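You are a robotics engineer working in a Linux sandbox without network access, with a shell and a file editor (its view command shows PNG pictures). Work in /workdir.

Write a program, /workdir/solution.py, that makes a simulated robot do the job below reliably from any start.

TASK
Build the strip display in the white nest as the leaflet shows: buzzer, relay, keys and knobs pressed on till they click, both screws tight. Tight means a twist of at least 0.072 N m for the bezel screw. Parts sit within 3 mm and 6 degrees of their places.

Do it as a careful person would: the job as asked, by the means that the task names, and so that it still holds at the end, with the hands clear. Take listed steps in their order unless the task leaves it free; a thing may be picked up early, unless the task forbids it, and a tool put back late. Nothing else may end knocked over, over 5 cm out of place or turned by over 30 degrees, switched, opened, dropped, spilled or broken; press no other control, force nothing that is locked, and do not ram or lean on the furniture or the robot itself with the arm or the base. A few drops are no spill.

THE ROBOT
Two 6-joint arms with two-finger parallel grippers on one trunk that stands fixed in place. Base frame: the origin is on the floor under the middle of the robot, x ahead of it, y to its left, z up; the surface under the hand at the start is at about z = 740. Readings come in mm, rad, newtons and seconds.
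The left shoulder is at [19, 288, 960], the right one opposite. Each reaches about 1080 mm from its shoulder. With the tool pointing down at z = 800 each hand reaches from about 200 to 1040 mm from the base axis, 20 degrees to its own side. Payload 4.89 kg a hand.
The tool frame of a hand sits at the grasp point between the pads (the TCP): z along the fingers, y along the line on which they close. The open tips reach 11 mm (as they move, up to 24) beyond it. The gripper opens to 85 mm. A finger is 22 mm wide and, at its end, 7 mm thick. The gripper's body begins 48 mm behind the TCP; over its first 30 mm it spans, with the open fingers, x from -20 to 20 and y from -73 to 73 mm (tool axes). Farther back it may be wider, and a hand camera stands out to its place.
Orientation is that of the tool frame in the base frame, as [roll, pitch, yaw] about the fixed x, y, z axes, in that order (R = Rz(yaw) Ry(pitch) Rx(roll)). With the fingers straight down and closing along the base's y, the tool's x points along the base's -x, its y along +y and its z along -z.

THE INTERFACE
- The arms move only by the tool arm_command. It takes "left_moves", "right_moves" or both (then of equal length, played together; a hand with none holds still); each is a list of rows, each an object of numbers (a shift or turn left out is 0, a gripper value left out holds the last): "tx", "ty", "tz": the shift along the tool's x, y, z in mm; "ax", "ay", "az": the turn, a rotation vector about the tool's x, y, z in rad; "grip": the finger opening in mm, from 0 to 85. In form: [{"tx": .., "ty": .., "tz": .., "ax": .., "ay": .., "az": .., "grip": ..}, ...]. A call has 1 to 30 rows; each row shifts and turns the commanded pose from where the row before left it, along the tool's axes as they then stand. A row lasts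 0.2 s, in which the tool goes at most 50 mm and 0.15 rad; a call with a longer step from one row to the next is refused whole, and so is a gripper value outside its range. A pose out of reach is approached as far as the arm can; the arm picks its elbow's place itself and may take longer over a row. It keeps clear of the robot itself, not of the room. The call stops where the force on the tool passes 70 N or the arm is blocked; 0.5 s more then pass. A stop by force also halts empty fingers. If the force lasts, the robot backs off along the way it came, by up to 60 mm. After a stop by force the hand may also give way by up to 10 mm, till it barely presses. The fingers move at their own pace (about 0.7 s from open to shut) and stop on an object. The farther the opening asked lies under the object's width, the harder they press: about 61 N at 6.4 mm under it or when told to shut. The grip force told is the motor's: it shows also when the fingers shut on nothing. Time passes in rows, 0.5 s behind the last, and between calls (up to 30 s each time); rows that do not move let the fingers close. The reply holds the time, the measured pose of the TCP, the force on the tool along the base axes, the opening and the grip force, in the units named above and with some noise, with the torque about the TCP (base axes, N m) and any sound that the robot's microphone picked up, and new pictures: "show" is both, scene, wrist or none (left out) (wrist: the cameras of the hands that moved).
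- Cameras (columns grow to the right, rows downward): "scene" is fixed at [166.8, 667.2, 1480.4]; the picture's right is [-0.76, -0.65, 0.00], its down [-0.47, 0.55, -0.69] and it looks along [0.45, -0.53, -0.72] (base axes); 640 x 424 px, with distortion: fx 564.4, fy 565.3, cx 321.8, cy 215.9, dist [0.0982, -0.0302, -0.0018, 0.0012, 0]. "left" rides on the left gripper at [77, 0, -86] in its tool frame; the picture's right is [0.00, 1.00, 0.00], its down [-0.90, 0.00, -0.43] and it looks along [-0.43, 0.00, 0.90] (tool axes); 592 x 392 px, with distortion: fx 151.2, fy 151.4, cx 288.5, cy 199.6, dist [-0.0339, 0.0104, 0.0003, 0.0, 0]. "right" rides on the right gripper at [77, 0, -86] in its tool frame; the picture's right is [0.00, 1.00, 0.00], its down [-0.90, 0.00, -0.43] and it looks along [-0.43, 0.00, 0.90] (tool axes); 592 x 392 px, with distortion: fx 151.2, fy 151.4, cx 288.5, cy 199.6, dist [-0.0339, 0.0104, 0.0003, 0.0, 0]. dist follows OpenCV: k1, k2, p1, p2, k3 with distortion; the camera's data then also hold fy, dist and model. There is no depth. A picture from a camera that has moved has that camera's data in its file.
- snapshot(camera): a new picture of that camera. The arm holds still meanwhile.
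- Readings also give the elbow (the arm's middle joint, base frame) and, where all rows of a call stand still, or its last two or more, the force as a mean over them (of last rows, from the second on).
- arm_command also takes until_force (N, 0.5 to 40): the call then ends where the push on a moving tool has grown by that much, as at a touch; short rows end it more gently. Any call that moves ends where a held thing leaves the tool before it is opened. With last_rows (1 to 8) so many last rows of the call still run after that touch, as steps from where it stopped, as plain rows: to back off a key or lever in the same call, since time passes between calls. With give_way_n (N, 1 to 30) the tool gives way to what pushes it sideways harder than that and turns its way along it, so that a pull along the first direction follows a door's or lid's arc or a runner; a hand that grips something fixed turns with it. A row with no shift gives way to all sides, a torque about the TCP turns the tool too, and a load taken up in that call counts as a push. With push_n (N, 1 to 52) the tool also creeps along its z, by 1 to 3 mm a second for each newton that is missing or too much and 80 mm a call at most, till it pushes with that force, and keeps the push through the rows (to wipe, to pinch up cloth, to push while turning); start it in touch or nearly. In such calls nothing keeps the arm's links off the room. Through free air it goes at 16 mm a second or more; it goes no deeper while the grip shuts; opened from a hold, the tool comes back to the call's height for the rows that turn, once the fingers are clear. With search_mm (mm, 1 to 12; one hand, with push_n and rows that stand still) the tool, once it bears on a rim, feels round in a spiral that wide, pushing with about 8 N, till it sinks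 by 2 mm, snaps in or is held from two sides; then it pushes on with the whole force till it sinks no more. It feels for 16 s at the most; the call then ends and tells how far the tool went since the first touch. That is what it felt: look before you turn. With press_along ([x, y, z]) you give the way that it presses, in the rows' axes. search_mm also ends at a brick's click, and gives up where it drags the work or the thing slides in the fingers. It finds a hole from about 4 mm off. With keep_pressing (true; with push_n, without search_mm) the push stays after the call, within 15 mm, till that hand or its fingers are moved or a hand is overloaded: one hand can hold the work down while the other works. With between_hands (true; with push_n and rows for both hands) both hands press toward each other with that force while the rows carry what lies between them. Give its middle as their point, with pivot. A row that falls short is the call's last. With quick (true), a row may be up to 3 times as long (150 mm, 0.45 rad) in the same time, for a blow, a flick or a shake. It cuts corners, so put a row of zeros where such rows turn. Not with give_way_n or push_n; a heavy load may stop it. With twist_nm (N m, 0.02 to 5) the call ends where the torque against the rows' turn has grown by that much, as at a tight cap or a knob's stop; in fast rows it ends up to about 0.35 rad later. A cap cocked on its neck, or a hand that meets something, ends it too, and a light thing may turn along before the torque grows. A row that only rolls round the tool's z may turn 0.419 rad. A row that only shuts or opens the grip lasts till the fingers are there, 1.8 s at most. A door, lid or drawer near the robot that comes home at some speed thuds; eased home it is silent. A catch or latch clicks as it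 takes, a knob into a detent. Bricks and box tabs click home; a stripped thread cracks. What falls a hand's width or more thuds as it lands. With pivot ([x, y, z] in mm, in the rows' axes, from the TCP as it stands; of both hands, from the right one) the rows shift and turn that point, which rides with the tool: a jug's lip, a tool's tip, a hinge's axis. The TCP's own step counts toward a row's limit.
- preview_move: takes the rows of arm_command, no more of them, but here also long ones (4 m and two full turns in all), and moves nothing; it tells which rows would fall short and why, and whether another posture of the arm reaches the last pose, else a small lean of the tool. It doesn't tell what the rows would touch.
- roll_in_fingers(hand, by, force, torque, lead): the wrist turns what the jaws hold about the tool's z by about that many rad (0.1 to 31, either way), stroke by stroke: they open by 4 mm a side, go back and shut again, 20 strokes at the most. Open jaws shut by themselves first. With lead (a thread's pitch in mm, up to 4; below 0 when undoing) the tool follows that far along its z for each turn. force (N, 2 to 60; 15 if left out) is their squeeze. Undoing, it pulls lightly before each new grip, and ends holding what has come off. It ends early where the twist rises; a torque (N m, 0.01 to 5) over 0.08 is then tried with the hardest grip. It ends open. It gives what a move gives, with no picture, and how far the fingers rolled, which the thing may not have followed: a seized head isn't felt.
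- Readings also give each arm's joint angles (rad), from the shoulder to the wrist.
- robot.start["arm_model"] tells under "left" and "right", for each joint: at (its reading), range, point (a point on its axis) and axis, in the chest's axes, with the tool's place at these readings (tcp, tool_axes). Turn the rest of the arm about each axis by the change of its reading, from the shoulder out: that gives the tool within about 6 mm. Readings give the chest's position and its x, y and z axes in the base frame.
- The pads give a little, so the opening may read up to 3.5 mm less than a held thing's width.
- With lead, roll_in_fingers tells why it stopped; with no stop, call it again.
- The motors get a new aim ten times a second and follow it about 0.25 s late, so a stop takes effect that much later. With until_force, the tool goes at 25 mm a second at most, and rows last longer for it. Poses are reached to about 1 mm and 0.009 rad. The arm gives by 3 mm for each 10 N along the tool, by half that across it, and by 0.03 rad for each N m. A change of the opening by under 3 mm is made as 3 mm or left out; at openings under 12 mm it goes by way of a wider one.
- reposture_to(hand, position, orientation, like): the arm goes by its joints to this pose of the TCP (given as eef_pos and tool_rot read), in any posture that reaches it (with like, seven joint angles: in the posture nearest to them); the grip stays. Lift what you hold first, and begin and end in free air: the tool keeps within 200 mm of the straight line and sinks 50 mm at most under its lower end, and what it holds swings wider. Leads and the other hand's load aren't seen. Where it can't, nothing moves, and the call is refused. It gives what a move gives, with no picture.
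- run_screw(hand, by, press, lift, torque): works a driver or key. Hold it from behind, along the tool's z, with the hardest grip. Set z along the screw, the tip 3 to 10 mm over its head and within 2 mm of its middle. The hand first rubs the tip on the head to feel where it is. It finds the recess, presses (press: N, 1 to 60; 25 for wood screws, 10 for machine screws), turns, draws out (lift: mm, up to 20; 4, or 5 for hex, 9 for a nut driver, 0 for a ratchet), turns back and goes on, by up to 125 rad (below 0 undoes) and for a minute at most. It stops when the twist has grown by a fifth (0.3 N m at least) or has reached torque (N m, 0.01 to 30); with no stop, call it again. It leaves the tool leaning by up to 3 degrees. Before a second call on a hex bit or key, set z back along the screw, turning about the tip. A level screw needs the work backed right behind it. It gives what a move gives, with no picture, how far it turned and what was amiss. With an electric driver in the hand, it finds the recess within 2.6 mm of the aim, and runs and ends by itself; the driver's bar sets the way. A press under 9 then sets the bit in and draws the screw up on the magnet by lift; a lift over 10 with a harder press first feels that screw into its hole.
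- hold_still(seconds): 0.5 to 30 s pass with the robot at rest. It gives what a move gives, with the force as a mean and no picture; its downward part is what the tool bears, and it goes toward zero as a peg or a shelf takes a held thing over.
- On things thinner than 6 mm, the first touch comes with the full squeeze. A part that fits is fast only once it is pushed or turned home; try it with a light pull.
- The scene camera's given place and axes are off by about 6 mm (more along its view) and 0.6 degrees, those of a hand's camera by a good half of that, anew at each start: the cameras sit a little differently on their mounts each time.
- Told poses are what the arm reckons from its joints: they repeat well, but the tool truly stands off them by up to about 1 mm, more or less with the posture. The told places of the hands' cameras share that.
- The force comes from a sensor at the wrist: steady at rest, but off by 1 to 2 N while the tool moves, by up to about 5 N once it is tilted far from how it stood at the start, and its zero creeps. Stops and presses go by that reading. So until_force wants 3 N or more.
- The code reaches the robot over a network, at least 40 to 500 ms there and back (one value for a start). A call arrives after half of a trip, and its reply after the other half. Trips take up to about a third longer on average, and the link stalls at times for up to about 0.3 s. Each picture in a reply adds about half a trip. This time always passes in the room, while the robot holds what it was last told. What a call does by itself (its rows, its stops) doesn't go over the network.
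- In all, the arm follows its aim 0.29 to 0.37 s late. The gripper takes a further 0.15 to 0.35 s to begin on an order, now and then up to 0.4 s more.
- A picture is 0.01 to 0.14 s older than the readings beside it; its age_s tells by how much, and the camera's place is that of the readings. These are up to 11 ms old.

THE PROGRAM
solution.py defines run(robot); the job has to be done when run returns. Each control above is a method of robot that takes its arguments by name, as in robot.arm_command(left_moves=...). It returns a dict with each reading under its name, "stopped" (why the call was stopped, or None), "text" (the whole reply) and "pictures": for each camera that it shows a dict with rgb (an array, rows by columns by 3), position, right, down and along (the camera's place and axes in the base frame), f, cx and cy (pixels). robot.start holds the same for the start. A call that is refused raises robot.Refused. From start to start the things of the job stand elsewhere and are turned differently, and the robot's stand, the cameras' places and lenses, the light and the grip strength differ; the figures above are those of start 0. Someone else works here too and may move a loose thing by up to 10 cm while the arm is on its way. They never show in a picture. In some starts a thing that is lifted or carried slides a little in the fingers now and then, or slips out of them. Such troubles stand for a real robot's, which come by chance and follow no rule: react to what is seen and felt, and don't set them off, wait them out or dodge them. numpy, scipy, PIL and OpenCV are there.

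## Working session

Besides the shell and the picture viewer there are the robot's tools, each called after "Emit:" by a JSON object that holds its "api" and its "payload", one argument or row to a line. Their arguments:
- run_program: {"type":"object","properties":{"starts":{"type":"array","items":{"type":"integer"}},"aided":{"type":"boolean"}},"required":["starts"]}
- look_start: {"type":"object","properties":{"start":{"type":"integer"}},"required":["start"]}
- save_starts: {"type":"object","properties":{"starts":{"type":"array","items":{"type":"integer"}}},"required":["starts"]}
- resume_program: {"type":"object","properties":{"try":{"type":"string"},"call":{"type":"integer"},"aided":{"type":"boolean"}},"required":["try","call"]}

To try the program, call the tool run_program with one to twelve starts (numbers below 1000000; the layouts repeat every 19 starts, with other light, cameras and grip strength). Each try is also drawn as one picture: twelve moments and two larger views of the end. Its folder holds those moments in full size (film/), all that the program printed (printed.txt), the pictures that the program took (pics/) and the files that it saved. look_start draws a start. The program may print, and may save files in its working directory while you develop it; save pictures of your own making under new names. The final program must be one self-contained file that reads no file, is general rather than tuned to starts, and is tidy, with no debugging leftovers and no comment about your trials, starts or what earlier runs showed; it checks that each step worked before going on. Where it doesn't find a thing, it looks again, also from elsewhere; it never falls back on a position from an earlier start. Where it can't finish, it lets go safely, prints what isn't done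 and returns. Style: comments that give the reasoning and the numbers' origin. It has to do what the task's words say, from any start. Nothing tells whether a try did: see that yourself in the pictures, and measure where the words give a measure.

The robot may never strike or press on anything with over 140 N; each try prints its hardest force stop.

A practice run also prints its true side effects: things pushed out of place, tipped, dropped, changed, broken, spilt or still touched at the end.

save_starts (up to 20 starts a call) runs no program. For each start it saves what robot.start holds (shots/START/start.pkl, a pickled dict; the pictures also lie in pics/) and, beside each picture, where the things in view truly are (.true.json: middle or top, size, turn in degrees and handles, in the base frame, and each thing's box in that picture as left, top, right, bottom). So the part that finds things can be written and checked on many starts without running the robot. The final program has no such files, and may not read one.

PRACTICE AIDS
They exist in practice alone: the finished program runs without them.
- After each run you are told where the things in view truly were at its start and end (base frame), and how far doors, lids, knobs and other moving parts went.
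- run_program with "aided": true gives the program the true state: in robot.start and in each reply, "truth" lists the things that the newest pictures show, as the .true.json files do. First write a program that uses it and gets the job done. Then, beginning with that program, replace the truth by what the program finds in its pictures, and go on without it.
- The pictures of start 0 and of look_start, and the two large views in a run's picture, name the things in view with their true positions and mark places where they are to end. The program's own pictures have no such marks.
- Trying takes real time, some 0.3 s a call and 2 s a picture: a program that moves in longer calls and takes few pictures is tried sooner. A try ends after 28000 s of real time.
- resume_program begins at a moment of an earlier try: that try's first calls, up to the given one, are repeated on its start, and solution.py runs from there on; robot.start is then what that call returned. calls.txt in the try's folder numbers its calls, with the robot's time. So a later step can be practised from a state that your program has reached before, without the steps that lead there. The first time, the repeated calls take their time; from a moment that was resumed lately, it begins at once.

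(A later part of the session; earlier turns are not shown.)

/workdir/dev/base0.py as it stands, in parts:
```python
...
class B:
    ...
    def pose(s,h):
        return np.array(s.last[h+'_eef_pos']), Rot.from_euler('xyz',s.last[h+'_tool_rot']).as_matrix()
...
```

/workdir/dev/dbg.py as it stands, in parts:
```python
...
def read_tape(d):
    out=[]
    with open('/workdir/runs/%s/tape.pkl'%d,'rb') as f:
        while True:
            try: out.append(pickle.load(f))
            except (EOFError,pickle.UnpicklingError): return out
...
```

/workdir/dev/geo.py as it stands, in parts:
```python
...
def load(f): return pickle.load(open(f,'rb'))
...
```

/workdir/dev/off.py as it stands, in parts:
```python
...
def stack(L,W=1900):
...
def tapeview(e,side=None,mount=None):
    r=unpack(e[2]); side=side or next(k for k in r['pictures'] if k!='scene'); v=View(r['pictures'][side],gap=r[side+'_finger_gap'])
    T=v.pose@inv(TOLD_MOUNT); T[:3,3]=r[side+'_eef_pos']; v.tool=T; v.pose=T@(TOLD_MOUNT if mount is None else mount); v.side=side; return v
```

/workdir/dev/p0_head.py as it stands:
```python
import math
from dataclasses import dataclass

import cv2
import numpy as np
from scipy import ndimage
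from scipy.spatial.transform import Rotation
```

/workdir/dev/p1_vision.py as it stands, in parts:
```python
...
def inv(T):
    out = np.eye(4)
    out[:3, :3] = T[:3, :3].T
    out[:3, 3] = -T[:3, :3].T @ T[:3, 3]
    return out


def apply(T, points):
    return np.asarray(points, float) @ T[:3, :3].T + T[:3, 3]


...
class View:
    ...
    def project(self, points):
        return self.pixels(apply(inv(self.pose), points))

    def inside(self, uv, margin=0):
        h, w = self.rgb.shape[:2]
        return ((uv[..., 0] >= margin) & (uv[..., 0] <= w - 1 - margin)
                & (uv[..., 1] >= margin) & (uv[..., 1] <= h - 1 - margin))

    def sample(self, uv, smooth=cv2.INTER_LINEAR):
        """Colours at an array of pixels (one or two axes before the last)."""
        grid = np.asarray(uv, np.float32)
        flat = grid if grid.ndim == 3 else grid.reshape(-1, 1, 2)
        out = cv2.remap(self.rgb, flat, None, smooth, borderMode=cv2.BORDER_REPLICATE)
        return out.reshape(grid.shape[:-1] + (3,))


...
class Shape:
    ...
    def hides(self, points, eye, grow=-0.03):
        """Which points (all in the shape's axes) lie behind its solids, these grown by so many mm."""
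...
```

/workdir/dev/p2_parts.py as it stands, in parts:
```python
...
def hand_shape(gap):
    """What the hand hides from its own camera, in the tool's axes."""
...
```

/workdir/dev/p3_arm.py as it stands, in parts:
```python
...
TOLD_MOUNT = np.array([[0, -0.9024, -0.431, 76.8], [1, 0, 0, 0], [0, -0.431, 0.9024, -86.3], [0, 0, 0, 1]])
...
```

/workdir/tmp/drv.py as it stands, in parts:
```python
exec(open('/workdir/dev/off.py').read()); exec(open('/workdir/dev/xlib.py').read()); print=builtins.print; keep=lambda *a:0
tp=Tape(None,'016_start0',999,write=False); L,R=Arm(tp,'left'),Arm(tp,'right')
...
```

View /workdir/tmp/o.png

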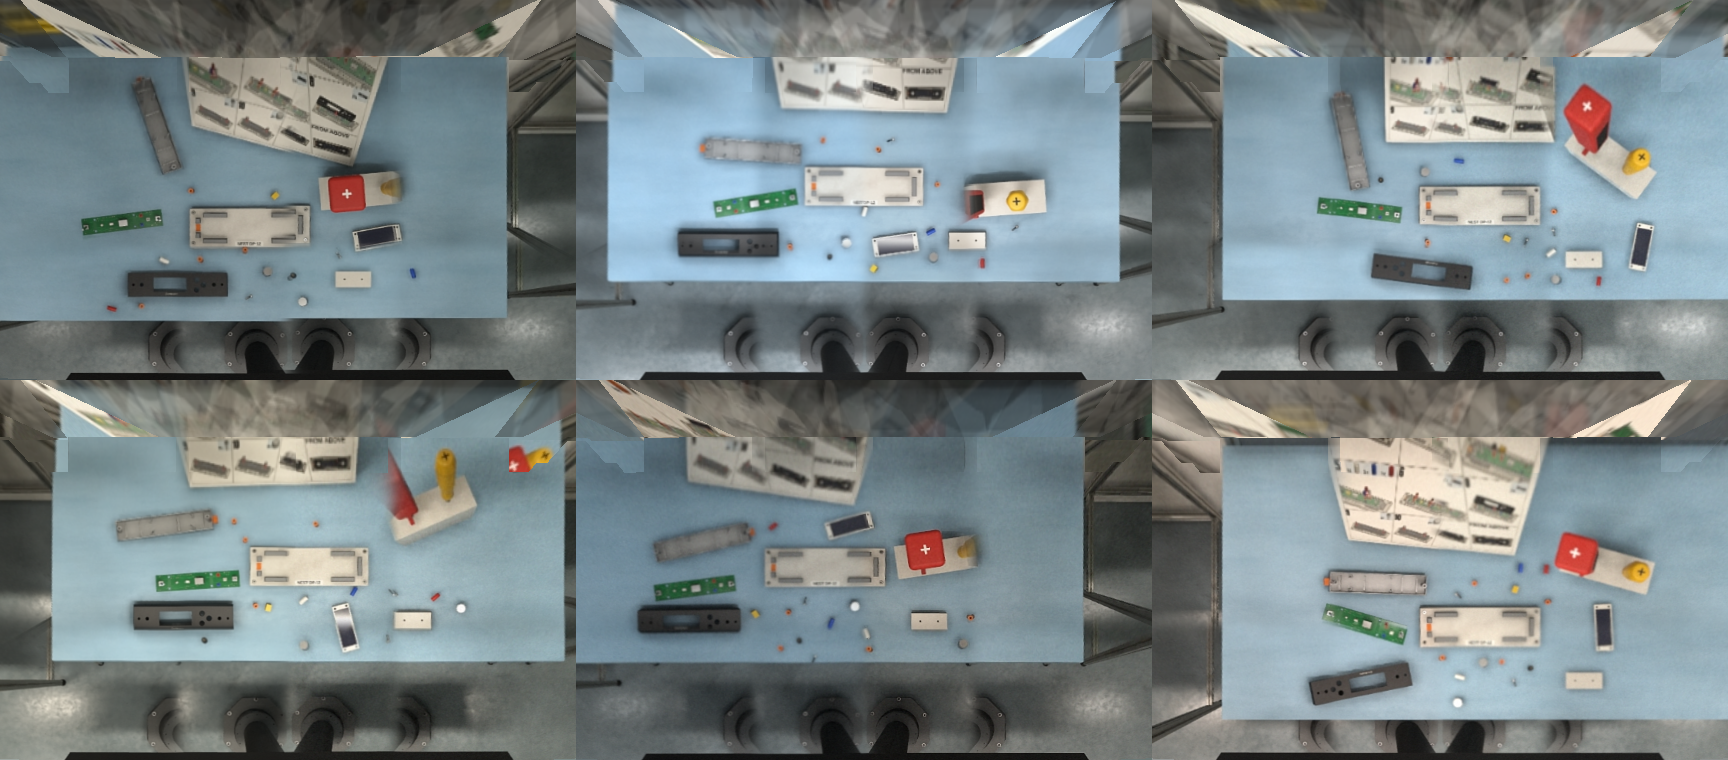

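Emit:
{"api": "run_program", "payload": {
  "starts": [0,7,9,10,11,12,13,14,15,16,17,18]
}}

```text
start 0: the program ran to its end; ended at 29 s after 12 calls; force stops 0; side effects: none; picture: runs/024_start0/film.png
truly, at the start (base frame, mm): rear housing middle [690.0, 324.0, 755.0], turned -103.0 degrees; circuit board middle [594.0, 350.0, 757.0], turned 91.0 degrees; orange spacer middle [455.0, -40.0, 745.0], turned -80.0 degrees; orange spacer middle [429.0, -160.0, 745.0], turned 143.0 degrees; orange spacer middle [520.0, -121.0, 745.0], turned 100.0 degrees; orange spacer middle [447.0, 200.0, 745.0], turned 54.0 degrees; screen module middle [599.0, -215.0, 744.0], turned -151.0 degrees; front bezel middle [505.0, 305.0, 752.0], turned -90.0 degrees; round buzzer middle [718.0, 88.0, 745.0], turned -45.0 degrees; yellow relay middle [767.0, -131.0, 745.0], turned -20.0 degrees; red key cap middle [622.0, -288.0, 745.0], turned 157.0 degrees; blue key cap middle [422.0, 34.0, 745.0], turned 164.0 degrees; white key cap middle [550.0, -356.0, 745.0], turned -55.0 degrees; bezel screw middle [536.0, 59.0, 743.0], turned 120.0 degrees; bezel screw middle [403.0, -34.0, 743.0], turned -131.0 degrees; silver knob middle [472.0, 107.0, 747.0], turned -19.0 degrees
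truly, at the end (base frame, mm): rear housing middle [690.0, 324.0, 755.0], turned -103.0 degrees; circuit board middle [594.0, 350.0, 757.0], turned 91.0 degrees; orange spacer middle [455.0, -40.0, 745.0], turned -80.0 degrees; orange spacer middle [429.0, -160.0, 745.0], turned 143.0 degrees; orange spacer middle [520.0, -121.0, 745.0], turned 100.0 degrees; orange spacer middle [447.0, 200.0, 745.0], turned 54.0 degrees; screen module middle [599.0, -215.0, 744.0], turned -151.0 degrees; front bezel middle [505.0, 305.0, 752.0], turned -90.0 degrees; round buzzer middle [718.0, 88.0, 745.0], turned -45.0 degrees; yellow relay middle [767.0, -131.0, 745.0], turned -20.0 degrees; red key cap middle [622.0, -288.0, 745.0], turned 157.0 degrees; blue key cap middle [422.0, 34.0, 745.0], turned 164.0 degrees; white key cap middle [550.0, -356.0, 745.0], turned -55.0 degrees; bezel screw middle [403.0, -34.0, 743.0], turned -131.0 degrees; silver knob middle [472.0, 107.0, 747.0], turned -19.0 degrees; silver knob middle [520.0, -26.0, 747.0], turned -132.0 degrees

start 7: the program ran to its end; ended at 25 s after 12 calls; force stops 0; side effects: none; picture: runs/024_start7/film.png
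truly, at the start (base frame, mm): rear housing middle [639.0, 82.0, 755.0], turned -91.0 degrees; circuit board middle [538.0, 257.0, 757.0], turned -88.0 degrees; orange spacer middle [363.0, 89.0, 745.0], turned 60.0 degrees; orange spacer middle [403.0, -46.0, 745.0], turned 171.0 degrees; orange spacer middle [434.0, -187.0, 745.0], turned -31.0 degrees; orange spacer middle [470.0, 83.0, 745.0], turned -8.0 degrees; screen module middle [555.0, -280.0, 744.0], turned 174.0 degrees; front bezel middle [383.0, 280.0, 752.0], turned -98.0 degrees; round buzzer middle [653.0, 342.0, 745.0], turned 1.0 degrees; yellow relay middle [411.0, 71.0, 745.0], turned -10.0 degrees; red key cap middle [370.0, -108.0, 745.0], turned 68.0 degrees; blue key cap middle [463.0, 123.0, 745.0], turned -101.0 degrees; white key cap middle [395.0, -166.0, 745.0], turned -46.0 degrees; bezel screw middle [456.0, -93.0, 743.0], turned -146.0 degrees; bezel screw middle [474.0, -251.0, 743.0], turned -5.0 degrees; silver knob middle [353.0, -39.0, 747.0], turned 17.0 degrees
truly, at the end (base frame, mm): rear housing middle [639.0, 82.0, 755.0], turned -91.0 degrees; circuit board middle [538.0, 257.0, 757.0], turned -88.0 degrees; orange spacer middle [363.0, 89.0, 745.0], turned 60.0 degrees; orange spacer middle [403.0, -46.0, 745.0], turned 171.0 degrees; orange spacer middle [434.0, -187.0, 745.0], turned -31.0 degrees; orange spacer middle [470.0, 83.0, 745.0], turned -8.0 degrees; screen module middle [555.0, -280.0, 744.0], turned 174.0 degrees; front bezel middle [383.0, 280.0, 752.0], turned -98.0 degrees; round buzzer middle [653.0, 342.0, 745.0], turned 1.0 degrees; yellow relay middle [411.0, 71.0, 745.0], turned -10.0 degrees; red key cap middle [370.0, -108.0, 745.0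], turned 68.0 degrees; blue key cap middle [463.0, 123.0, 745.0], turned -101.0 degrees; white key cap middle [395.0, -166.0, 745.0], turned -46.0 degrees; bezel screw middle [456.0, -93.0, 743.0], turned -146.0 degrees; bezel screw middle [474.0, -251.0, 743.0], turned -5.0 degrees; silver knob middle [353.0, -39.0, 747.0], turned 17.0 degrees

start 9: the program ran to its end; ended at 32 s after 12 calls; force stops 0; side effects: none; picture: runs/024_start9/film.png
truly, at the start (base frame, mm): rear housing middle [706.0, 244.0, 755.0], turned -81.0 degrees; circuit board middle [586.0, 293.0, 757.0], turned -87.0 degrees; orange spacer middle [721.0, 10.0, 745.0], turned 118.0 degrees; orange spacer middle [429.0, 198.0, 745.0], turned 12.0 degrees; orange spacer middle [521.0, -65.0, 745.0], turned 80.0 degrees; orange spacer middle [437.0, -41.0, 745.0], turned 80.0 degrees; screen module middle [616.0, -489.0, 744.0], turned -139.0 degrees; front bezel middle [501.0, 152.0, 752.0], turned -84.0 degrees; round buzzer middle [518.0, -24.0, 745.0], turned 99.0 degrees; yellow relay middle [434.0, 6.0, 745.0], turned -76.0 degrees; red key cap middle [645.0, -346.0, 745.0], turned -141.0 degrees; blue key cap middle [483.0, -233.0, 745.0], turned 108.0 degrees; white key cap middle [525.0, -266.0, 745.0], turned -133.0 degrees; bezel screw middle [492.0, -108.0, 743.0], turned -128.0 degrees; bezel screw middle [659.0, -300.0, 743.0], turned 29.0 degrees; silver knob middle [447.0, -154.0, 747.0], turned -103.0 degrees
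truly, at the end (base frame, mm): rear housing middle [706.0, 244.0, 755.0], turned -81.0 degrees; circuit board middle [586.0, 293.0, 757.0], turned -87.0 degrees; orange spacer middle [721.0, 10.0, 745.0], turned 118.0 degrees; orange spacer middle [429.0, 198.0, 745.0], turned 12.0 degrees; orange spacer middle [521.0, -65.0, 745.0], turned 80.0 degrees; orange spacer middle [437.0, -41.0, 745.0], turned 80.0 degrees; screen module middle [616.0, -489.0, 744.0], turned -139.0 degrees; front bezel middle [501.0, 152.0, 752.0], turned -84.0 degrees; round buzzer middle [518.0, -24.0, 745.0], turned 99.0 degrees; yellow relay middle [434.0, 6.0, 745.0], turned -76.0 degrees; red key cap middle [645.0, -346.0, 745.0], turned -141.0 degrees; blue key cap middle [483.0, -233.0, 745.0], turned 108.0 degrees; white key cap middle [525.0, -266.0, 745.0], turned -133.0 degrees; bezel screw middle [492.0, -108.0, 743.0], turned -128.0 degrees; silver knob middle [447.0, -154.0, 747.0], turned -103.0 degrees; silver knob middle [540.0, -159.0, 747.0], turned -139.0 degrees

start 10: the program ran to its end; ended at 28 s after 12 calls; force stops 0; side effects: none; picture: runs/024_start10/film.png
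truly, at the start (base frame, mm): rear housing middle [640.0, 418.0, 755.0], turned -101.0 degrees; circuit board middle [550.0, 320.0, 757.0], turned -89.0 degrees; orange spacer middle [686.0, -21.0, 745.0], turned 131.0 degrees; orange spacer middle [697.0, -58.0, 745.0], turned 151.0 degrees; orange spacer middle [371.0, 204.0, 745.0], turned -159.0 degrees; orange spacer middle [661.0, 27.0, 745.0], turned 175.0 degrees; screen module middle [503.0, -430.0, 744.0], turned -28.0 degrees; front bezel middle [447.0, 194.0, 752.0], turned -93.0 degrees; round buzzer middle [400.0, -38.0, 745.0], turned -66.0 degrees; yellow relay middle [479.0, 13.0, 745.0], turned -164.0 degrees; red key cap middle [492.0, -172.0, 745.0], turned 1.0 degrees; blue key cap middle [594.0, -392.0, 745.0], turned 136.0 degrees; white key cap middle [351.0, 135.0, 745.0], turned 66.0 degrees; bezel screw middle [547.0, -223.0, 743.0], turned 80.0 degrees; bezel screw middle [515.0, -105.0, 743.0], turned -123.0 degrees; silver knob middle [451.0, -58.0, 747.0], turned -96.0 degrees
truly, at the end (base frame, mm): rear housing middle [640.0, 418.0, 755.0], turned -101.0 degrees; circuit board middle [550.0, 320.0, 757.0], turned -89.0 degrees; orange spacer middle [686.0, -21.0, 745.0], turned 131.0 degrees; orange spacer middle [697.0, -58.0, 745.0], turned 151.0 degrees; orange spacer middle [371.0, 204.0, 745.0], turned -159.0 degrees; orange spacer middle [661.0, 27.0, 745.0], turned 175.0 degrees; screen module middle [503.0, -430.0, 744.0], turned -28.0 degrees; front bezel middle [447.0, 194.0, 752.0], turned -93.0 degrees; round buzzer middle [400.0, -38.0, 745.0], turned -66.0 degrees; yellow relay middle [479.0, 13.0, 745.0], turned -164.0 degrees; red key cap middle [492.0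, -172.0, 745.0], turned 1.0 degrees; blue key cap middle [594.0, -392.0, 745.0], turned 136.0 degrees; white key cap middle [351.0, 135.0, 745.0], turned 66.0 degrees; bezel screw middle [547.0, -223.0, 743.0], turned 80.0 degrees; bezel screw middle [515.0, -105.0, 743.0], turned -123.0 degrees; silver knob middle [451.0, -58.0, 747.0], turned -96.0 degrees

start 11: the program ran to its end; ended at 27 s after 12 calls; force stops 0; side effects: none; picture: runs/024_start11/film.png
truly, at the start (base frame, mm): rear housing middle [717.0, 374.0, 755.0], turned 86.0 degrees; circuit board middle [612.0, 366.0, 757.0], turned -74.0 degrees; orange spacer middle [456.0, -248.0, 745.0], turned -4.0 degrees; orange spacer middle [476.0, 50.0, 745.0], turned 16.0 degrees; orange spacer middle [736.0, 209.0, 745.0], turned -172.0 degrees; orange spacer middle [502.0, -60.0, 745.0], turned -79.0 degrees; screen module middle [531.0, -359.0, 744.0], turned 63.0 degrees; front bezel middle [475.0, 387.0, 752.0], turned 93.0 degrees; round buzzer middle [754.0, 84.0, 745.0], turned -83.0 degrees; yellow relay middle [760.0, 19.0, 745.0], turned 45.0 degrees; red key cap middle [526.0, -14.0, 745.0], turned -173.0 degrees; blue key cap middle [499.0, 194.0, 745.0], turned -149.0 degrees; white key cap middle [535.0, 132.0, 745.0], turned -49.0 degrees; bezel screw middle [522.0, 23.0, 743.0], turned -104.0 degrees; bezel screw middle [476.0, -136.0, 743.0], turned 178.0 degrees; silver knob middle [467.0, 109.0, 747.0], turned -8.0 degrees
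truly, at the end (base frame, mm): rear housing middle [717.0, 374.0, 755.0], turned 86.0 degrees; circuit board middle [612.0, 366.0, 757.0], turned -74.0 degrees; orange spacer middle [456.0, -248.0, 745.0], turned -4.0 degrees; orange spacer middle [476.0, 50.0, 745.0], turned 16.0 degrees; orange spacer middle [736.0, 209.0, 745.0], turned -172.0 degrees; orange spacer middle [502.0, -60.0, 745.0], turned -79.0 degrees; screen module middle [531.0, -359.0, 744.0], turned 63.0 degrees; front bezel middle [475.0, 387.0, 752.0], turned 93.0 degrees; round buzzer middle [754.0, 84.0, 745.0], turned -83.0 degrees; yellow relay middle [760.0, 19.0, 745.0], turned 45.0 degrees; red key cap middle [526.0, -14.0, 745.0], turned -173.0 degrees; blue key cap middle [499.0, 194.0, 745.0], turned -149.0 degrees; white key cap middle [535.0, 132.0, 745.0], turned -49.0 degrees; bezel screw middle [522.0, 23.0, 743.0], turned -104.0 degrees; bezel screw middle [476.0, -136.0, 743.0], turned 178.0 degrees; silver knob middle [467.0, 109.0, 747.0], turned -8.0 degrees

start 12: the program ran to its end; ended at 29 s after 12 calls; force stops 0; side effects: none; picture: runs/024_start12/film.png
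truly, at the start (base frame, mm): rear housing middle [652.0, 278.0, 755.0], turned -78.0 degrees; circuit board middle [550.0, 227.0, 757.0], turned -82.0 degrees; orange spacer middle [660.0, 77.0, 745.0], turned -3.0 degrees; orange spacer middle [471.0, -387.0, 745.0], turned -109.0 degrees; orange spacer middle [504.0, -178.0, 745.0], turned -163.0 degrees; orange spacer middle [505.0, -258.0, 745.0], turned 100.0 degrees; screen module middle [559.0, -270.0, 744.0], turned -81.0 degrees; front bezel middle [441.0, 318.0, 752.0], turned 91.0 degrees; round buzzer middle [686.0, 6.0, 745.0], turned -42.0 degrees; yellow relay middle [401.0, -156.0, 745.0], turned 52.0 degrees; red key cap middle [416.0, -212.0, 745.0], turned 27.0 degrees; blue key cap middle [477.0, -62.0, 745.0], turned 34.0 degrees; white key cap middle [653.0, -148.0, 745.0], turned 63.0 degrees; bezel screw middle [455.0, 116.0, 743.0], turned -98.0 degrees; bezel screw middle [628.0, -314.0, 743.0], turned -16.0 degrees; silver knob middle [497.0, 14.0, 747.0], turned -73.0 degrees
truly, at the end (base frame, mm): rear housing middle [652.0, 278.0, 755.0], turned -78.0 degrees; circuit board middle [550.0, 227.0, 757.0], turned -82.0 degrees; orange spacer middle [660.0, 77.0, 745.0], turned -3.0 degrees; orange spacer middle [471.0, -387.0, 745.0], turned -109.0 degrees; orange spacer middle [504.0, -178.0, 745.0], turned -163.0 degrees; orange spacer middle [505.0, -258.0, 745.0], turned 100.0 degrees; screen module middle [559.0, -270.0, 744.0], turned -81.0 degrees; front bezel middle [441.0, 318.0, 752.0], turned 91.0 degrees; round buzzer middle [686.0, 6.0, 745.0], turned -42.0 degrees; yellow relay middle [401.0, -156.0, 745.0], turned 52.0 degrees; red key cap middle [416.0, -212.0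, 745.0], turned 27.0 degrees; blue key cap middle [477.0, -62.0, 745.0], turned 34.0 degrees; white key cap middle [653.0, -148.0, 745.0], turned 63.0 degrees; bezel screw middle [455.0, 116.0, 743.0], turned -98.0 degrees; bezel screw middle [628.0, -314.0, 743.0], turned -16.0 degrees; silver knob middle [497.0, 14.0, 747.0], turned -73.0 degrees

start 13: the program ran to its end; ended at 26 s after 12 calls; force stops 0; side effects: none; picture: runs/024_start13/film.png
truly, at the start (base frame, mm): rear housing middle [542.0, 277.0, 755.0], turned -67.0 degrees; circuit board middle [429.0, 357.0, 757.0], turned -88.0 degrees; orange spacer middle [586.0, 21.0, 745.0], turned 29.0 degrees; orange spacer middle [537.0, -106.0, 745.0], turned 68.0 degrees; orange spacer middle [244.0, 382.0, 745.0], turned 121.0 degrees; orange spacer middle [327.0, -58.0, 745.0], turned -69.0 degrees; screen module middle [311.0, -358.0, 744.0], turned -15.0 degrees; front bezel middle [304.0, 313.0, 752.0], turned -93.0 degrees; round buzzer middle [244.0, 228.0, 745.0], turned 18.0 degrees; yellow relay middle [247.0, 48.0, 745.0], turned 104.0 degrees; red key cap middle [375.0, -255.0, 745.0], turned -29.0 degrees; blue key cap middle [498.0, -15.0, 745.0], turned 140.0 degrees; white key cap middle [349.0, 120.0, 745.0], turned 148.0 degrees; bezel screw middle [280.0, -32.0, 743.0], turned -160.0 degrees; bezel screw middle [241.0, -276.0, 743.0], turned -67.0 degrees; silver knob middle [549.0, -38.0, 747.0], turned 138.0 degrees
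truly, at the end (base frame, mm): rear housing middle [542.0, 277.0, 755.0], turned -67.0 degrees; circuit board middle [429.0, 357.0, 757.0], turned -88.0 degrees; orange spacer middle [586.0, 21.0, 745.0], turned 29.0 degrees; orange spacer middle [537.0, -106.0, 745.0], turned 68.0 degrees; orange spacer middle [244.0, 382.0, 745.0], turned 121.0 degrees; orange spacer middle [327.0, -58.0, 745.0], turned -69.0 degrees; screen module middle [311.0, -358.0, 744.0], turned -15.0 degrees; front bezel middle [304.0, 313.0, 752.0], turned -93.0 degrees; round buzzer middle [244.0, 228.0, 745.0], turned 18.0 degrees; yellow relay middle [247.0, 48.0, 745.0], turned 104.0 degrees; red key cap middle [375.0, -255.0, 745.0], turned -29.0 degrees; blue key cap middle [498.0, -15.0, 745.0], turned 140.0 degrees; white key cap middle [349.0, 120.0, 745.0], turned 148.0 degrees; bezel screw middle [280.0, -32.0, 743.0], turned -160.0 degrees; bezel screw middle [241.0, -276.0, 743.0], turned -67.0 degrees; silver knob middle [549.0, -38.0, 747.0], turned 138.0 degrees

start 14: the program ran to its end; ended at 29 s after 12 calls; force stops 0; side effects: none; picture: runs/024_start14/film.png
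truly, at the start (base frame, mm): rear housing middle [702.0, 255.0, 755.0], turned -101.0 degrees; circuit board middle [560.0, 259.0, 757.0], turned -92.0 degrees; orange spacer middle [442.0, -63.0, 745.0], turned -85.0 degrees; orange spacer middle [426.0, -216.0, 745.0], turned -62.0 degrees; orange spacer middle [718.0, 10.0, 745.0], turned -90.0 degrees; orange spacer middle [484.0, 92.0, 745.0], turned -131.0 degrees; screen module middle [583.0, -365.0, 744.0], turned -122.0 degrees; front bezel middle [440.0, 356.0, 752.0], turned 109.0 degrees; round buzzer middle [497.0, 17.0, 745.0], turned 77.0 degrees; yellow relay middle [434.0, 68.0, 745.0], turned -136.0 degrees; red key cap middle [527.0, -232.0, 745.0], turned -100.0 degrees; blue key cap middle [649.0, -109.0, 745.0], turned 39.0 degrees; white key cap middle [426.0, 117.0, 745.0], turned -64.0 degrees; bezel screw middle [506.0, -69.0, 743.0], turned -113.0 degrees; bezel screw middle [454.0, -422.0, 743.0], turned -145.0 degrees; silver knob middle [449.0, -112.0, 747.0], turned 157.0 degrees
truly, at the end (base frame, mm): rear housing middle [702.0, 255.0, 755.0], turned -101.0 degrees; circuit board middle [560.0, 259.0, 757.0], turned -92.0 degrees; orange spacer middle [442.0, -63.0, 745.0], turned -85.0 degrees; orange spacer middle [426.0, -216.0, 745.0], turned -62.0 degrees; orange spacer middle [718.0, 10.0, 745.0], turned -90.0 degrees; orange spacer middle [484.0, 92.0, 745.0], turned -131.0 degrees; screen module middle [583.0, -365.0, 744.0], turned -122.0 degrees; front bezel middle [440.0, 356.0, 752.0], turned 109.0 degrees; round buzzer middle [497.0, 17.0, 745.0], turned 77.0 degrees; yellow relay middle [434.0, 68.0, 745.0], turned -136.0 degrees; red key cap middle [527.0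, -232.0, 745.0], turned -100.0 degrees; blue key cap middle [649.0, -109.0, 745.0], turned 39.0 degrees; white key cap middle [426.0, 117.0, 745.0], turned -64.0 degrees; bezel screw middle [506.0, -69.0, 743.0], turned -113.0 degrees; bezel screw middle [454.0, -422.0, 743.0], turned -145.0 degrees; silver knob middle [449.0, -112.0, 747.0], turned 157.0 degrees

start 15: the program ran to its end; ended at 26 s after 12 calls; force stops 0; side effects: none; picture: runs/024_start15/film.png
truly, at the start (base frame, mm): rear housing middle [599.0, 305.0, 755.0], turned -103.0 degrees; circuit board middle [505.0, 300.0, 757.0], turned -90.0 degrees; orange spacer middle [450.0, 43.0, 745.0], turned -86.0 degrees; orange spacer middle [453.0, -32.0, 745.0], turned 17.0 degrees; orange spacer middle [418.0, -134.0, 745.0], turned -123.0 degrees; orange spacer middle [428.0, -68.0, 745.0], turned 84.0 degrees; screen module middle [513.0, -274.0, 744.0], turned -87.0 degrees; front bezel middle [432.0, 235.0, 752.0], turned -89.0 degrees; round buzzer middle [629.0, -26.0, 745.0], turned -10.0 degrees; yellow relay middle [410.0, 9.0, 745.0], turned -24.0 degrees; red key cap middle [636.0, -130.0, 745.0], turned -88.0 degrees; blue key cap middle [455.0, -184.0, 745.0], turned 61.0 degrees; white key cap middle [375.0, -127.0, 745.0], turned 102.0 degrees; bezel screw middle [487.0, -403.0, 743.0], turned 160.0 degrees; bezel screw middle [363.0, -29.0, 743.0], turned 57.0 degrees; silver knob middle [346.0, -321.0, 747.0], turned 80.0 degrees
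truly, at the end (base frame, mm): rear housing middle [599.0, 305.0, 755.0], turned -103.0 degrees; circuit board middle [505.0, 300.0, 757.0], turned -90.0 degrees; orange spacer middle [450.0, 43.0, 745.0], turned -86.0 degrees; orange spacer middle [453.0, -32.0, 745.0], turned 17.0 degrees; orange spacer middle [418.0, -134.0, 745.0], turned -123.0 degrees; orange spacer middle [428.0, -68.0, 745.0], turned 84.0 degrees; screen module middle [513.0, -274.0, 744.0], turned -87.0 degrees; front bezel middle [432.0, 235.0, 752.0], turned -89.0 degrees; round buzzer middle [629.0, -26.0, 745.0], turned -10.0 degrees; yellow relay middle [410.0, 9.0, 745.0], turned -24.0 degrees; red key cap middle [636.0, -130.0, 745.0], turned -88.0 degrees; blue key cap middle [455.0, -184.0, 745.0], turned 61.0 degrees; white key cap middle [375.0, -127.0, 745.0], turned 102.0 degrees; bezel screw middle [487.0, -403.0, 743.0], turned 160.0 degrees; bezel screw middle [363.0, -29.0, 743.0], turned 57.0 degrees; silver knob middle [346.0, -321.0, 747.0], turned 80.0 degrees

start 16: the program ran to its end; ended at 29 s after 12 calls; force stops 0; side effects: none; picture: runs/024_start16/film.png
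truly, at the start (base frame, mm): rear housing middle [677.0, 371.0, 755.0], turned -94.0 degrees; circuit board middle [557.0, 404.0, 757.0], turned -90.0 degrees; orange spacer middle [480.0, 25.0, 745.0], turned 177.0 degrees; orange spacer middle [444.0, -23.0, 745.0], turned 153.0 degrees; orange spacer middle [507.0, 348.0, 745.0], turned -143.0 degrees; orange spacer middle [698.0, 103.0, 745.0], turned -31.0 degrees; screen module middle [600.0, -241.0, 744.0], turned 78.0 degrees; front bezel middle [451.0, 366.0, 752.0], turned 88.0 degrees; round buzzer middle [479.0, -95.0, 745.0], turned -92.0 degrees; yellow relay middle [507.0, 108.0, 745.0], turned -116.0 degrees; red key cap middle [698.0, -41.0, 745.0], turned -54.0 degrees; blue key cap middle [523.0, 171.0, 745.0], turned -148.0 degrees; white key cap middle [583.0, 242.0, 745.0], turned -11.0 degrees; bezel screw middle [441.0, -310.0, 743.0], turned 162.0 degrees; bezel screw middle [562.0, -60.0, 743.0], turned 113.0 degrees; silver knob middle [711.0, 52.0, 747.0], turned 169.0 degrees
truly, at the end (base frame, mm): rear housing middle [677.0, 371.0, 755.0], turned -94.0 degrees; circuit board middle [557.0, 404.0, 757.0], turned -90.0 degrees; orange spacer middle [480.0, 25.0, 745.0], turned 177.0 degrees; orange spacer middle [444.0, -23.0, 745.0], turned 153.0 degrees; orange spacer middle [507.0, 348.0, 745.0], turned -143.0 degrees; orange spacer middle [698.0, 103.0, 745.0], turned -31.0 degrees; screen module middle [600.0, -241.0, 744.0], turned 78.0 degrees; front bezel middle [451.0, 366.0, 752.0], turned 88.0 degrees; round buzzer middle [479.0, -95.0, 745.0], turned -92.0 degrees; yellow relay middle [507.0, 108.0, 745.0], turned -116.0 degrees; red key cap middle [698.0, -41.0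, 745.0], turned -54.0 degrees; blue key cap middle [523.0, 171.0, 745.0], turned -148.0 degrees; white key cap middle [583.0, 242.0, 745.0], turned -11.0 degrees; bezel screw middle [441.0, -310.0, 743.0], turned 162.0 degrees; bezel screw middle [562.0, -60.0, 743.0], turned 113.0 degrees; silver knob middle [711.0, 52.0, 747.0], turned 169.0 degrees

start 17: the program ran to its end; ended at 26 s after 12 calls; force stops 0; side effects: none; picture: runs/024_start17/film.png
truly, at the start (base frame, mm): rear housing middle [691.0, 326.0, 755.0], turned -79.0 degrees; circuit board middle [537.0, 314.0, 757.0], turned -93.0 degrees; orange spacer middle [449.0, 112.0, 745.0], turned -23.0 degrees; orange spacer middle [417.0, -169.0, 745.0], turned 57.0 degrees; orange spacer middle [643.0, 102.0, 745.0], turned -18.0 degrees; orange spacer middle [401.0, 59.0, 745.0], turned -97.0 degrees; screen module middle [494.0, -361.0, 744.0], turned -176.0 degrees; front bezel middle [425.0, 336.0, 752.0], turned -102.0 degrees; round buzzer middle [721.0, -39.0, 745.0], turned 73.0 degrees; yellow relay middle [505.0, 39.0, 745.0], turned 144.0 degrees; red key cap middle [688.0, 91.0, 745.0], turned 66.0 degrees; blue key cap middle [493.0, -14.0, 745.0], turned -47.0 degrees; white key cap middle [420.0, -72.0, 745.0], turned 171.0 degrees; bezel screw middle [404.0, -23.0, 743.0], turned -174.0 degrees; bezel screw middle [570.0, -212.0, 743.0], turned -62.0 degrees; silver knob middle [447.0, -127.0, 747.0], turned -84.0 degrees
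truly, at the end (base frame, mm): rear housing middle [691.0, 326.0, 755.0], turned -79.0 degrees; circuit board middle [537.0, 314.0, 757.0], turned -93.0 degrees; orange spacer middle [449.0, 112.0, 745.0], turned -23.0 degrees; orange spacer middle [417.0, -169.0, 745.0], turned 57.0 degrees; orange spacer middle [643.0, 102.0, 745.0], turned -18.0 degrees; orange spacer middle [401.0, 59.0, 745.0], turned -97.0 degrees; screen module middle [494.0, -361.0, 744.0], turned -176.0 degrees; front bezel middle [425.0, 336.0, 752.0], turned -102.0 degrees; round buzzer middle [721.0, -39.0, 745.0], turned 73.0 degrees; yellow relay middle [505.0, 39.0, 745.0], turned 144.0 degrees; red key cap middle [688.0, 91.0, 745.0], turned 66.0 degrees; blue key cap middle [493.0, -14.0, 745.0], turned -47.0 degrees; white key cap middle [420.0, -72.0, 745.0], turned 171.0 degrees; bezel screw middle [404.0, -23.0, 743.0], turned -174.0 degrees; bezel screw middle [570.0, -212.0, 743.0], turned -62.0 degrees; silver knob middle [447.0, -127.0, 747.0], turned -84.0 degrees

start 18: the program ran to its end; ended at 25 s after 12 calls; force stops 0; side effects: none; picture: runs/024_start18/film.png
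truly, at the start (base frame, mm): rear housing middle [665.0, 414.0, 755.0], turned -102.0 degrees; circuit board middle [571.0, 304.0, 757.0], turned -88.0 degrees; orange spacer middle [446.0, 279.0, 745.0], turned 139.0 degrees; orange spacer middle [681.0, 218.0, 745.0], turned -76.0 degrees; orange spacer middle [629.0, 191.0, 745.0], turned -149.0 degrees; orange spacer middle [746.0, 214.0, 745.0], turned 68.0 degrees; screen module middle [639.0, -282.0, 744.0], turned -140.0 degrees; front bezel middle [414.0, 101.0, 752.0], turned 89.0 degrees; round buzzer middle [750.0, 90.0, 745.0], turned 97.0 degrees; yellow relay middle [672.0, 96.0, 745.0], turned 109.0 degrees; red key cap middle [490.0, 209.0, 745.0], turned -119.0 degrees; blue key cap middle [520.0, -23.0, 745.0], turned -144.0 degrees; white key cap middle [592.0, -164.0, 745.0], turned -143.0 degrees; bezel screw middle [688.0, -80.0, 743.0], turned 113.0 degrees; bezel screw middle [483.0, -112.0, 743.0], turned -103.0 degrees; silver knob middle [484.0, -391.0, 747.0], turned -177.0 degrees
truly, at the end (base frame, mm): rear housing middle [665.0, 414.0, 755.0], turned -102.0 degrees; circuit board middle [571.0, 304.0, 757.0], turned -88.0 degrees; orange spacer middle [446.0, 279.0, 745.0], turned 139.0 degrees; orange spacer middle [681.0, 218.0, 745.0], turned -76.0 degrees; orange spacer middle [629.0, 191.0, 745.0], turned -149.0 degrees; orange spacer middle [746.0, 214.0, 745.0], turned 68.0 degrees; screen module middle [639.0, -282.0, 744.0], turned -140.0 degrees; front bezel middle [414.0, 101.0, 752.0], turned 89.0 degrees; round buzzer middle [750.0, 90.0, 745.0], turned 97.0 degrees; yellow relay middle [672.0, 96.0, 745.0], turned 109.0 degrees; red key cap middle [490.0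, 209.0, 745.0], turned -119.0 degrees; blue key cap middle [520.0, -23.0, 745.0], turned -144.0 degrees; white key cap middle [592.0, -164.0, 745.0], turned -143.0 degrees; bezel screw middle [688.0, -80.0, 743.0], turned 113.0 degrees; bezel screw middle [483.0, -112.0, 743.0], turned -103.0 degrees; silver knob middle [484.0, -391.0, 747.0], turned -177.0 degrees
```

```bash
cd /workdir; cat > tmp/mos.py <<'E'
exec(open('/workdir/dev/off.py').read())
L=[]
for d in sorted(glob.glob('/workdir/runs/024*')):
    T=read_tape(os.path.basename(d)); V=[tapeview(e) for e in T[1:] if e[2]['pictures']]
    xs=np.arange(950,200,-2.2); ys=np.arange(640,-640,-2.2)
    P=np.stack(np.broadcast_arrays(xs[:,None],ys[None],750.),-1); acc=0; W=0
    for v in V:
        uv=v.project(P); e=v.pose[:3,3]; dd=np.linalg.norm(P[...,:2]-e[:2],axis=-1)
        hid=hand_shape(85).hides(apply(inv(v.tool),P.reshape(-1,3)),TOLD_MOUNT[:3,3],3).reshape(dd.shape)
        w=v.inside(uv)*~hid*np.exp(-dd/15)+1e-40; acc=acc+w[...,None]*v.sample(uv); W=W+w
    im=(acc/W[...,None])[...,::-1].astype(np.uint8).copy(); cv2.putText(im,d.split('start')[1],(5,25),0,.8,(0,255,255),2); L.append(im)
cv2.imwrite('tmp/o.png',stack(L,1800))
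E
python3 tmp/mos.py
```

```text
(no output)
```

View /workdir/tmp/o.png

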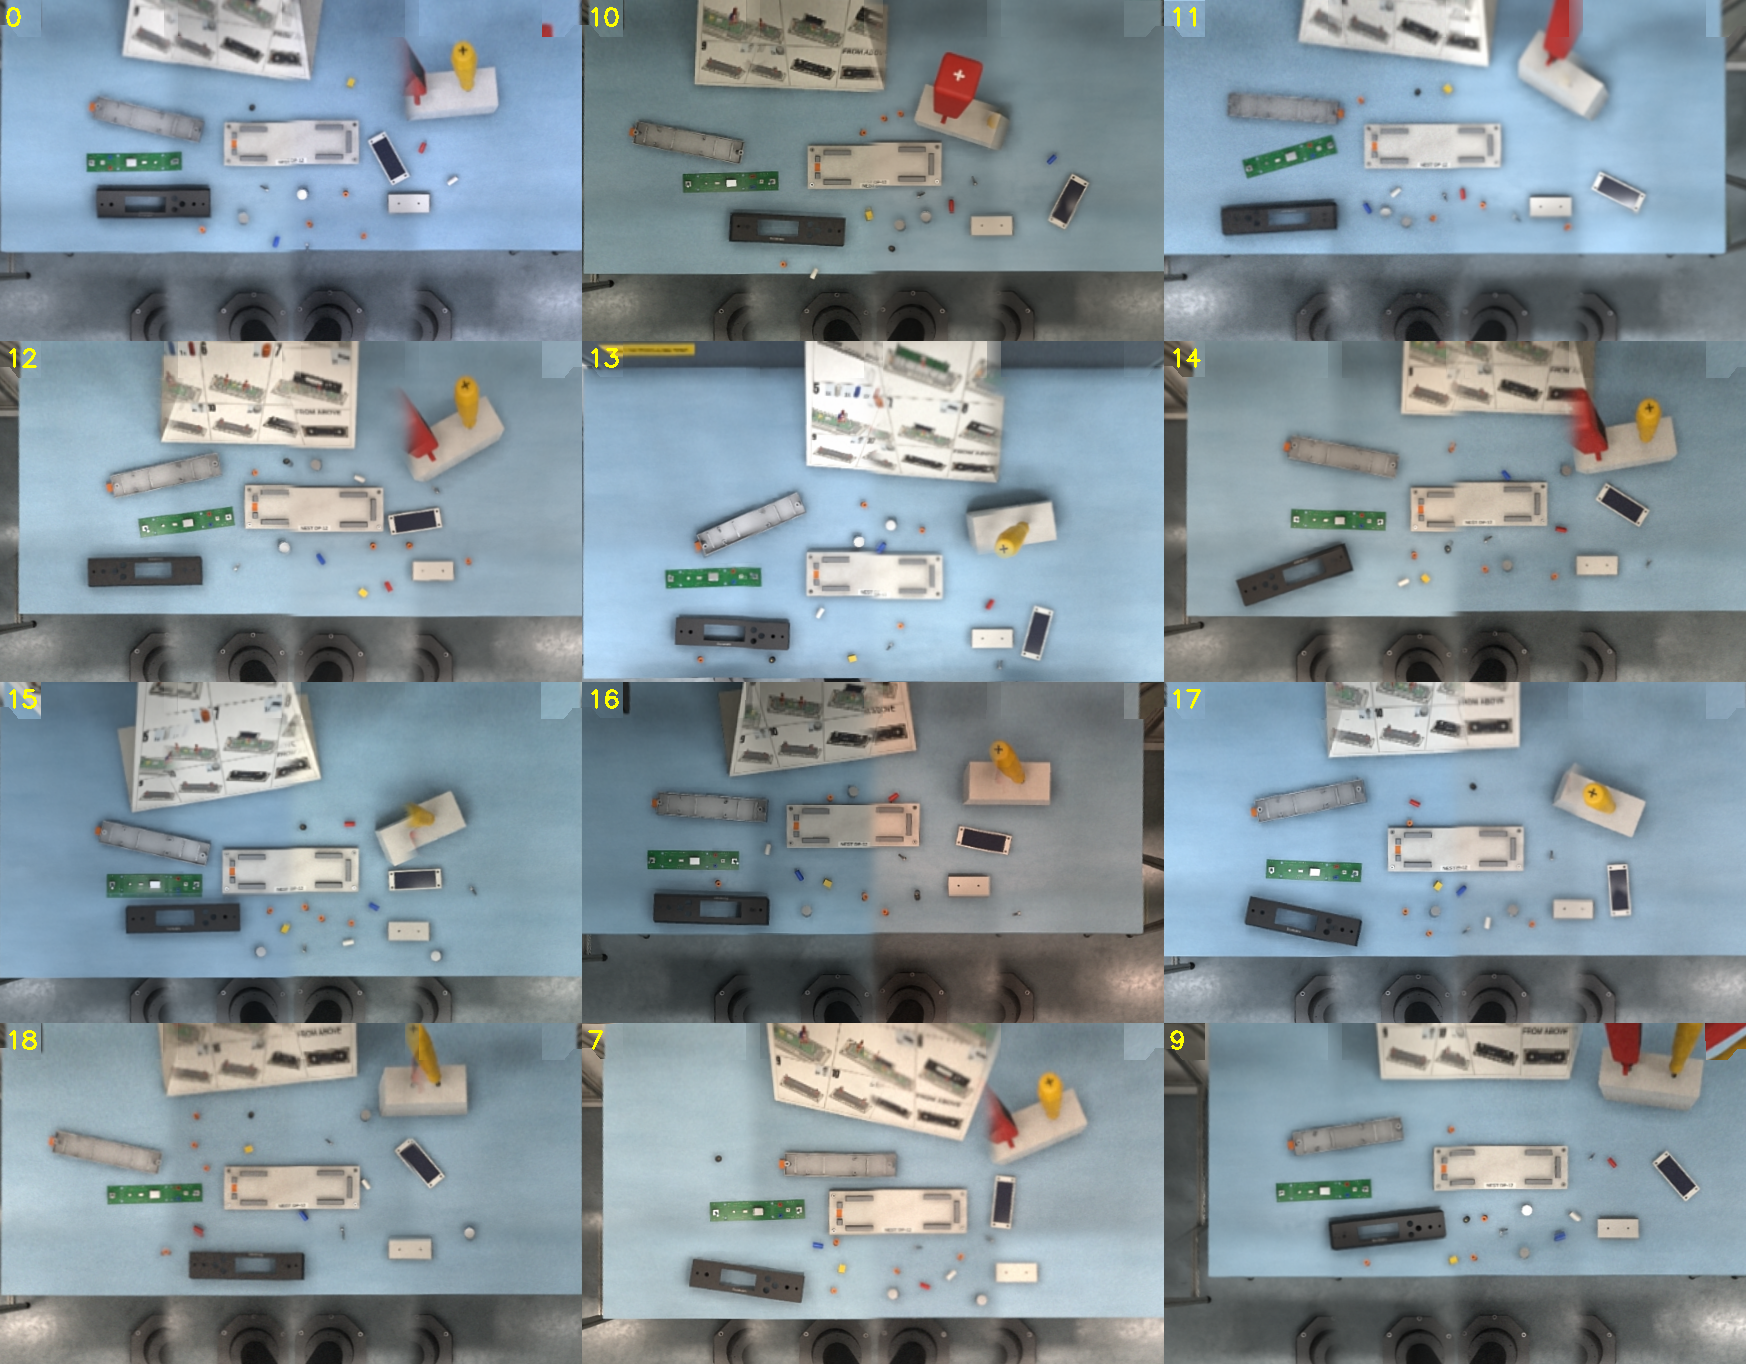

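```bash
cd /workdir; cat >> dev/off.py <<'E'
import json
def survey_views(s):
    d=glob.glob('/workdir/runs/02[34]_start%d'%s)[0]; T=read_tape(os.path.basename(d)); return [tapeview(e) for e in T[1:] if e[2]['pictures']]
def truth_of(s):
    out=[]
    for f in glob.glob('/workdir/shots/%d/pics/*.true.json'%s):
        for t in json.load(open(f))['things']:
            if not any(t['name']==o['name'] and t['centre']==o['centre'] for o in out): out.append(t)
    return out
STARTS=[s for s in range(19) if s!=8]
E
cat > tmp/col.py <<'E'
exec(open('/workdir/dev/off.py').read())
def tint(v):
    c=np.log(cv2.GaussianBlur(v.rgb,(0,0),.6)+6)
    f=np.stack([c.mean(2),c[...,0]-c[...,2],c[...,1]-(c[...,0]+c[...,2])/2],-1)
    s=cv2.resize(f,None,fx=.25,fy=.25,interpolation=cv2.INTER_AREA); lit=s[...,0]>np.percentile(s[...,0],40)
    lo,hi=np.percentile(s[lit][:,1],(10,40)); ref=np.median(s[lit&(s[...,1]>lo)&(s[...,1]<hi)],0)
    m=((np.hypot(s[...,1]-ref[1],s[...,2]-ref[2])<.1)&(abs(s[...,0]-ref[0])<.6)).astype(np.float32)
    loc=(cv2.GaussianBlur(s*m[...,None],(0,0),4)+.02*ref)/(cv2.GaussianBlur(m,(0,0),4)[...,None]+.02)
    return (f-cv2.resize(loc,f.shape[1::-1])).astype(np.float32),ref
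if __name__=='__main__':
    from collections import defaultdict
    D=defaultdict(list); ims=[]
    for s in STARTS:
        V=survey_views(s); TT=[tint(v) for v in V]; print(s,TT[1][1],TT[5][1],V[1].rgb.reshape(-1,3).max(0))
        if s in (2,16,10):
            for i in (2,6): ims.append(np.clip(128+TT[i][0]*[150,250,400],0,255).astype(np.uint8)[...,::-1]); 
        for t in truth_of(s):
            if t['size'][0]>30: continue
            p=np.array(t['centre']); i=np.argmin([np.linalg.norm(v.pose[:2,3]+(40,0)-p[:2]) for v in V]); u=V[i].project(p).round().astype(int)
            w=TT[i][0][u[1]-5:u[1]+6,u[0]-5:u[0]+6].reshape(-1,3); n=np.linalg.norm(w*[.5,1,1],axis=1); D[t['name']].append(np.r_[w[n>.6*n.max()].mean(0),(n>.5*n.max()).sum()])
    for k,v in D.items(): print('%-14s'%k,np.min(v,0),np.median(v,0),np.max(v,0))
    cv2.imwrite('tmp/o.png',stack(ims,1800))
E
python3 tmp/col.py
```

```text
0 [ 5.16 -0.35  0.02] [ 5.15 -0.39  0.01] [255. 255. 255.]
1 [ 4.96 -0.23  0.05] [ 4.85 -0.24  0.06] [255. 252. 251.]
2 [ 5.21 -0.33  0.04] [ 5.17 -0.26  0.04] [250. 255. 255.]
3 [ 5.14 -0.24  0.04] [ 5.13 -0.27  0.05] [252. 243. 233.]
4 [ 5.17 -0.19  0.06] [ 5.18 -0.19  0.06] [253. 253. 250.]
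5 [ 4.92 -0.29  0.05] [ 4.91 -0.2   0.05] [229. 235. 238.]
6 [ 5.14 -0.15  0.03] [ 5.18 -0.18  0.04] [255. 255. 254.]
7 [ 5.15 -0.12  0.03] [ 5.23 -0.13  0.02] [255. 253. 245.]
9 [ 5.13 -0.24  0.04] [ 5.13 -0.23  0.04] [255. 255. 255.]
10 [ 4.87 -0.18  0.07] [ 4.91 -0.16  0.05] [255. 227. 214.]
11 [ 5.17 -0.34  0.03] [ 5.26 -0.32  0.03] [255. 255. 255.]
12 [ 5.23 -0.23  0.03] [ 5.12 -0.21  0.03] [255. 255. 255.]
13 [ 5.29 -0.3   0.03] [ 5.21 -0.27  0.04] [255. 255. 255.]
14 [ 5.09 -0.15  0.04] [ 5.03 -0.2   0.04] [251. 238. 226.]
15 [ 5.12 -0.35  0.04] [ 5.18 -0.26  0.05] [255. 255. 255.]
16 [ 4.78 -0.32  0.06] [ 4.98 -0.04  0.01] [220. 221. 223.]
17 [ 5.2  -0.35  0.03] [ 5.16 -0.25  0.02] [255. 255. 255.]
18 [ 5.04 -0.17  0.04] [ 5.09 -0.2   0.04] [229. 217. 217.]
orange spacer  [-0.5   0.61 -0.14 12.  ] [-0.3   0.87 -0.1  17.  ] [-0.15  1.21 -0.06 30.  ]
round buzzer   [-0.89  0.08 -0.02 15.  ] [-0.79  0.15 -0.01 21.  ] [-0.64  0.28 -0.   35.  ]
yellow relay   [-0.17  0.8   0.19 21.  ] [-0.1   1.13  0.28 28.  ] [-0.04  1.32  0.35 72.  ]
red key cap    [-0.6   0.65 -0.43 23.  ] [-0.52  0.93 -0.39 32.5 ] [-0.36  1.09 -0.3  50.  ]
blue key cap   [-0.61 -0.69 -0.16 26.  ] [-0.43 -0.57 -0.13 34.5 ] [-0.39 -0.45 -0.12 46.  ]
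white key cap  [-0.06  0.2  -0.03 36.  ] [ 0.18  0.25 -0.02 49.  ] [ 0.31  0.3  -0.01 74.  ]
bezel screw    [-0.53 -0.05 -0.02  6.  ] [-0.32  0.05 -0.01 19.  ] [-0.09  0.11  0.01 63.  ]
silver knob    [-0.11  0.16 -0.03 49.  ] [-0.06  0.24 -0.03 65.  ] [  0.41   0.26  -0.02 112.  ]
```

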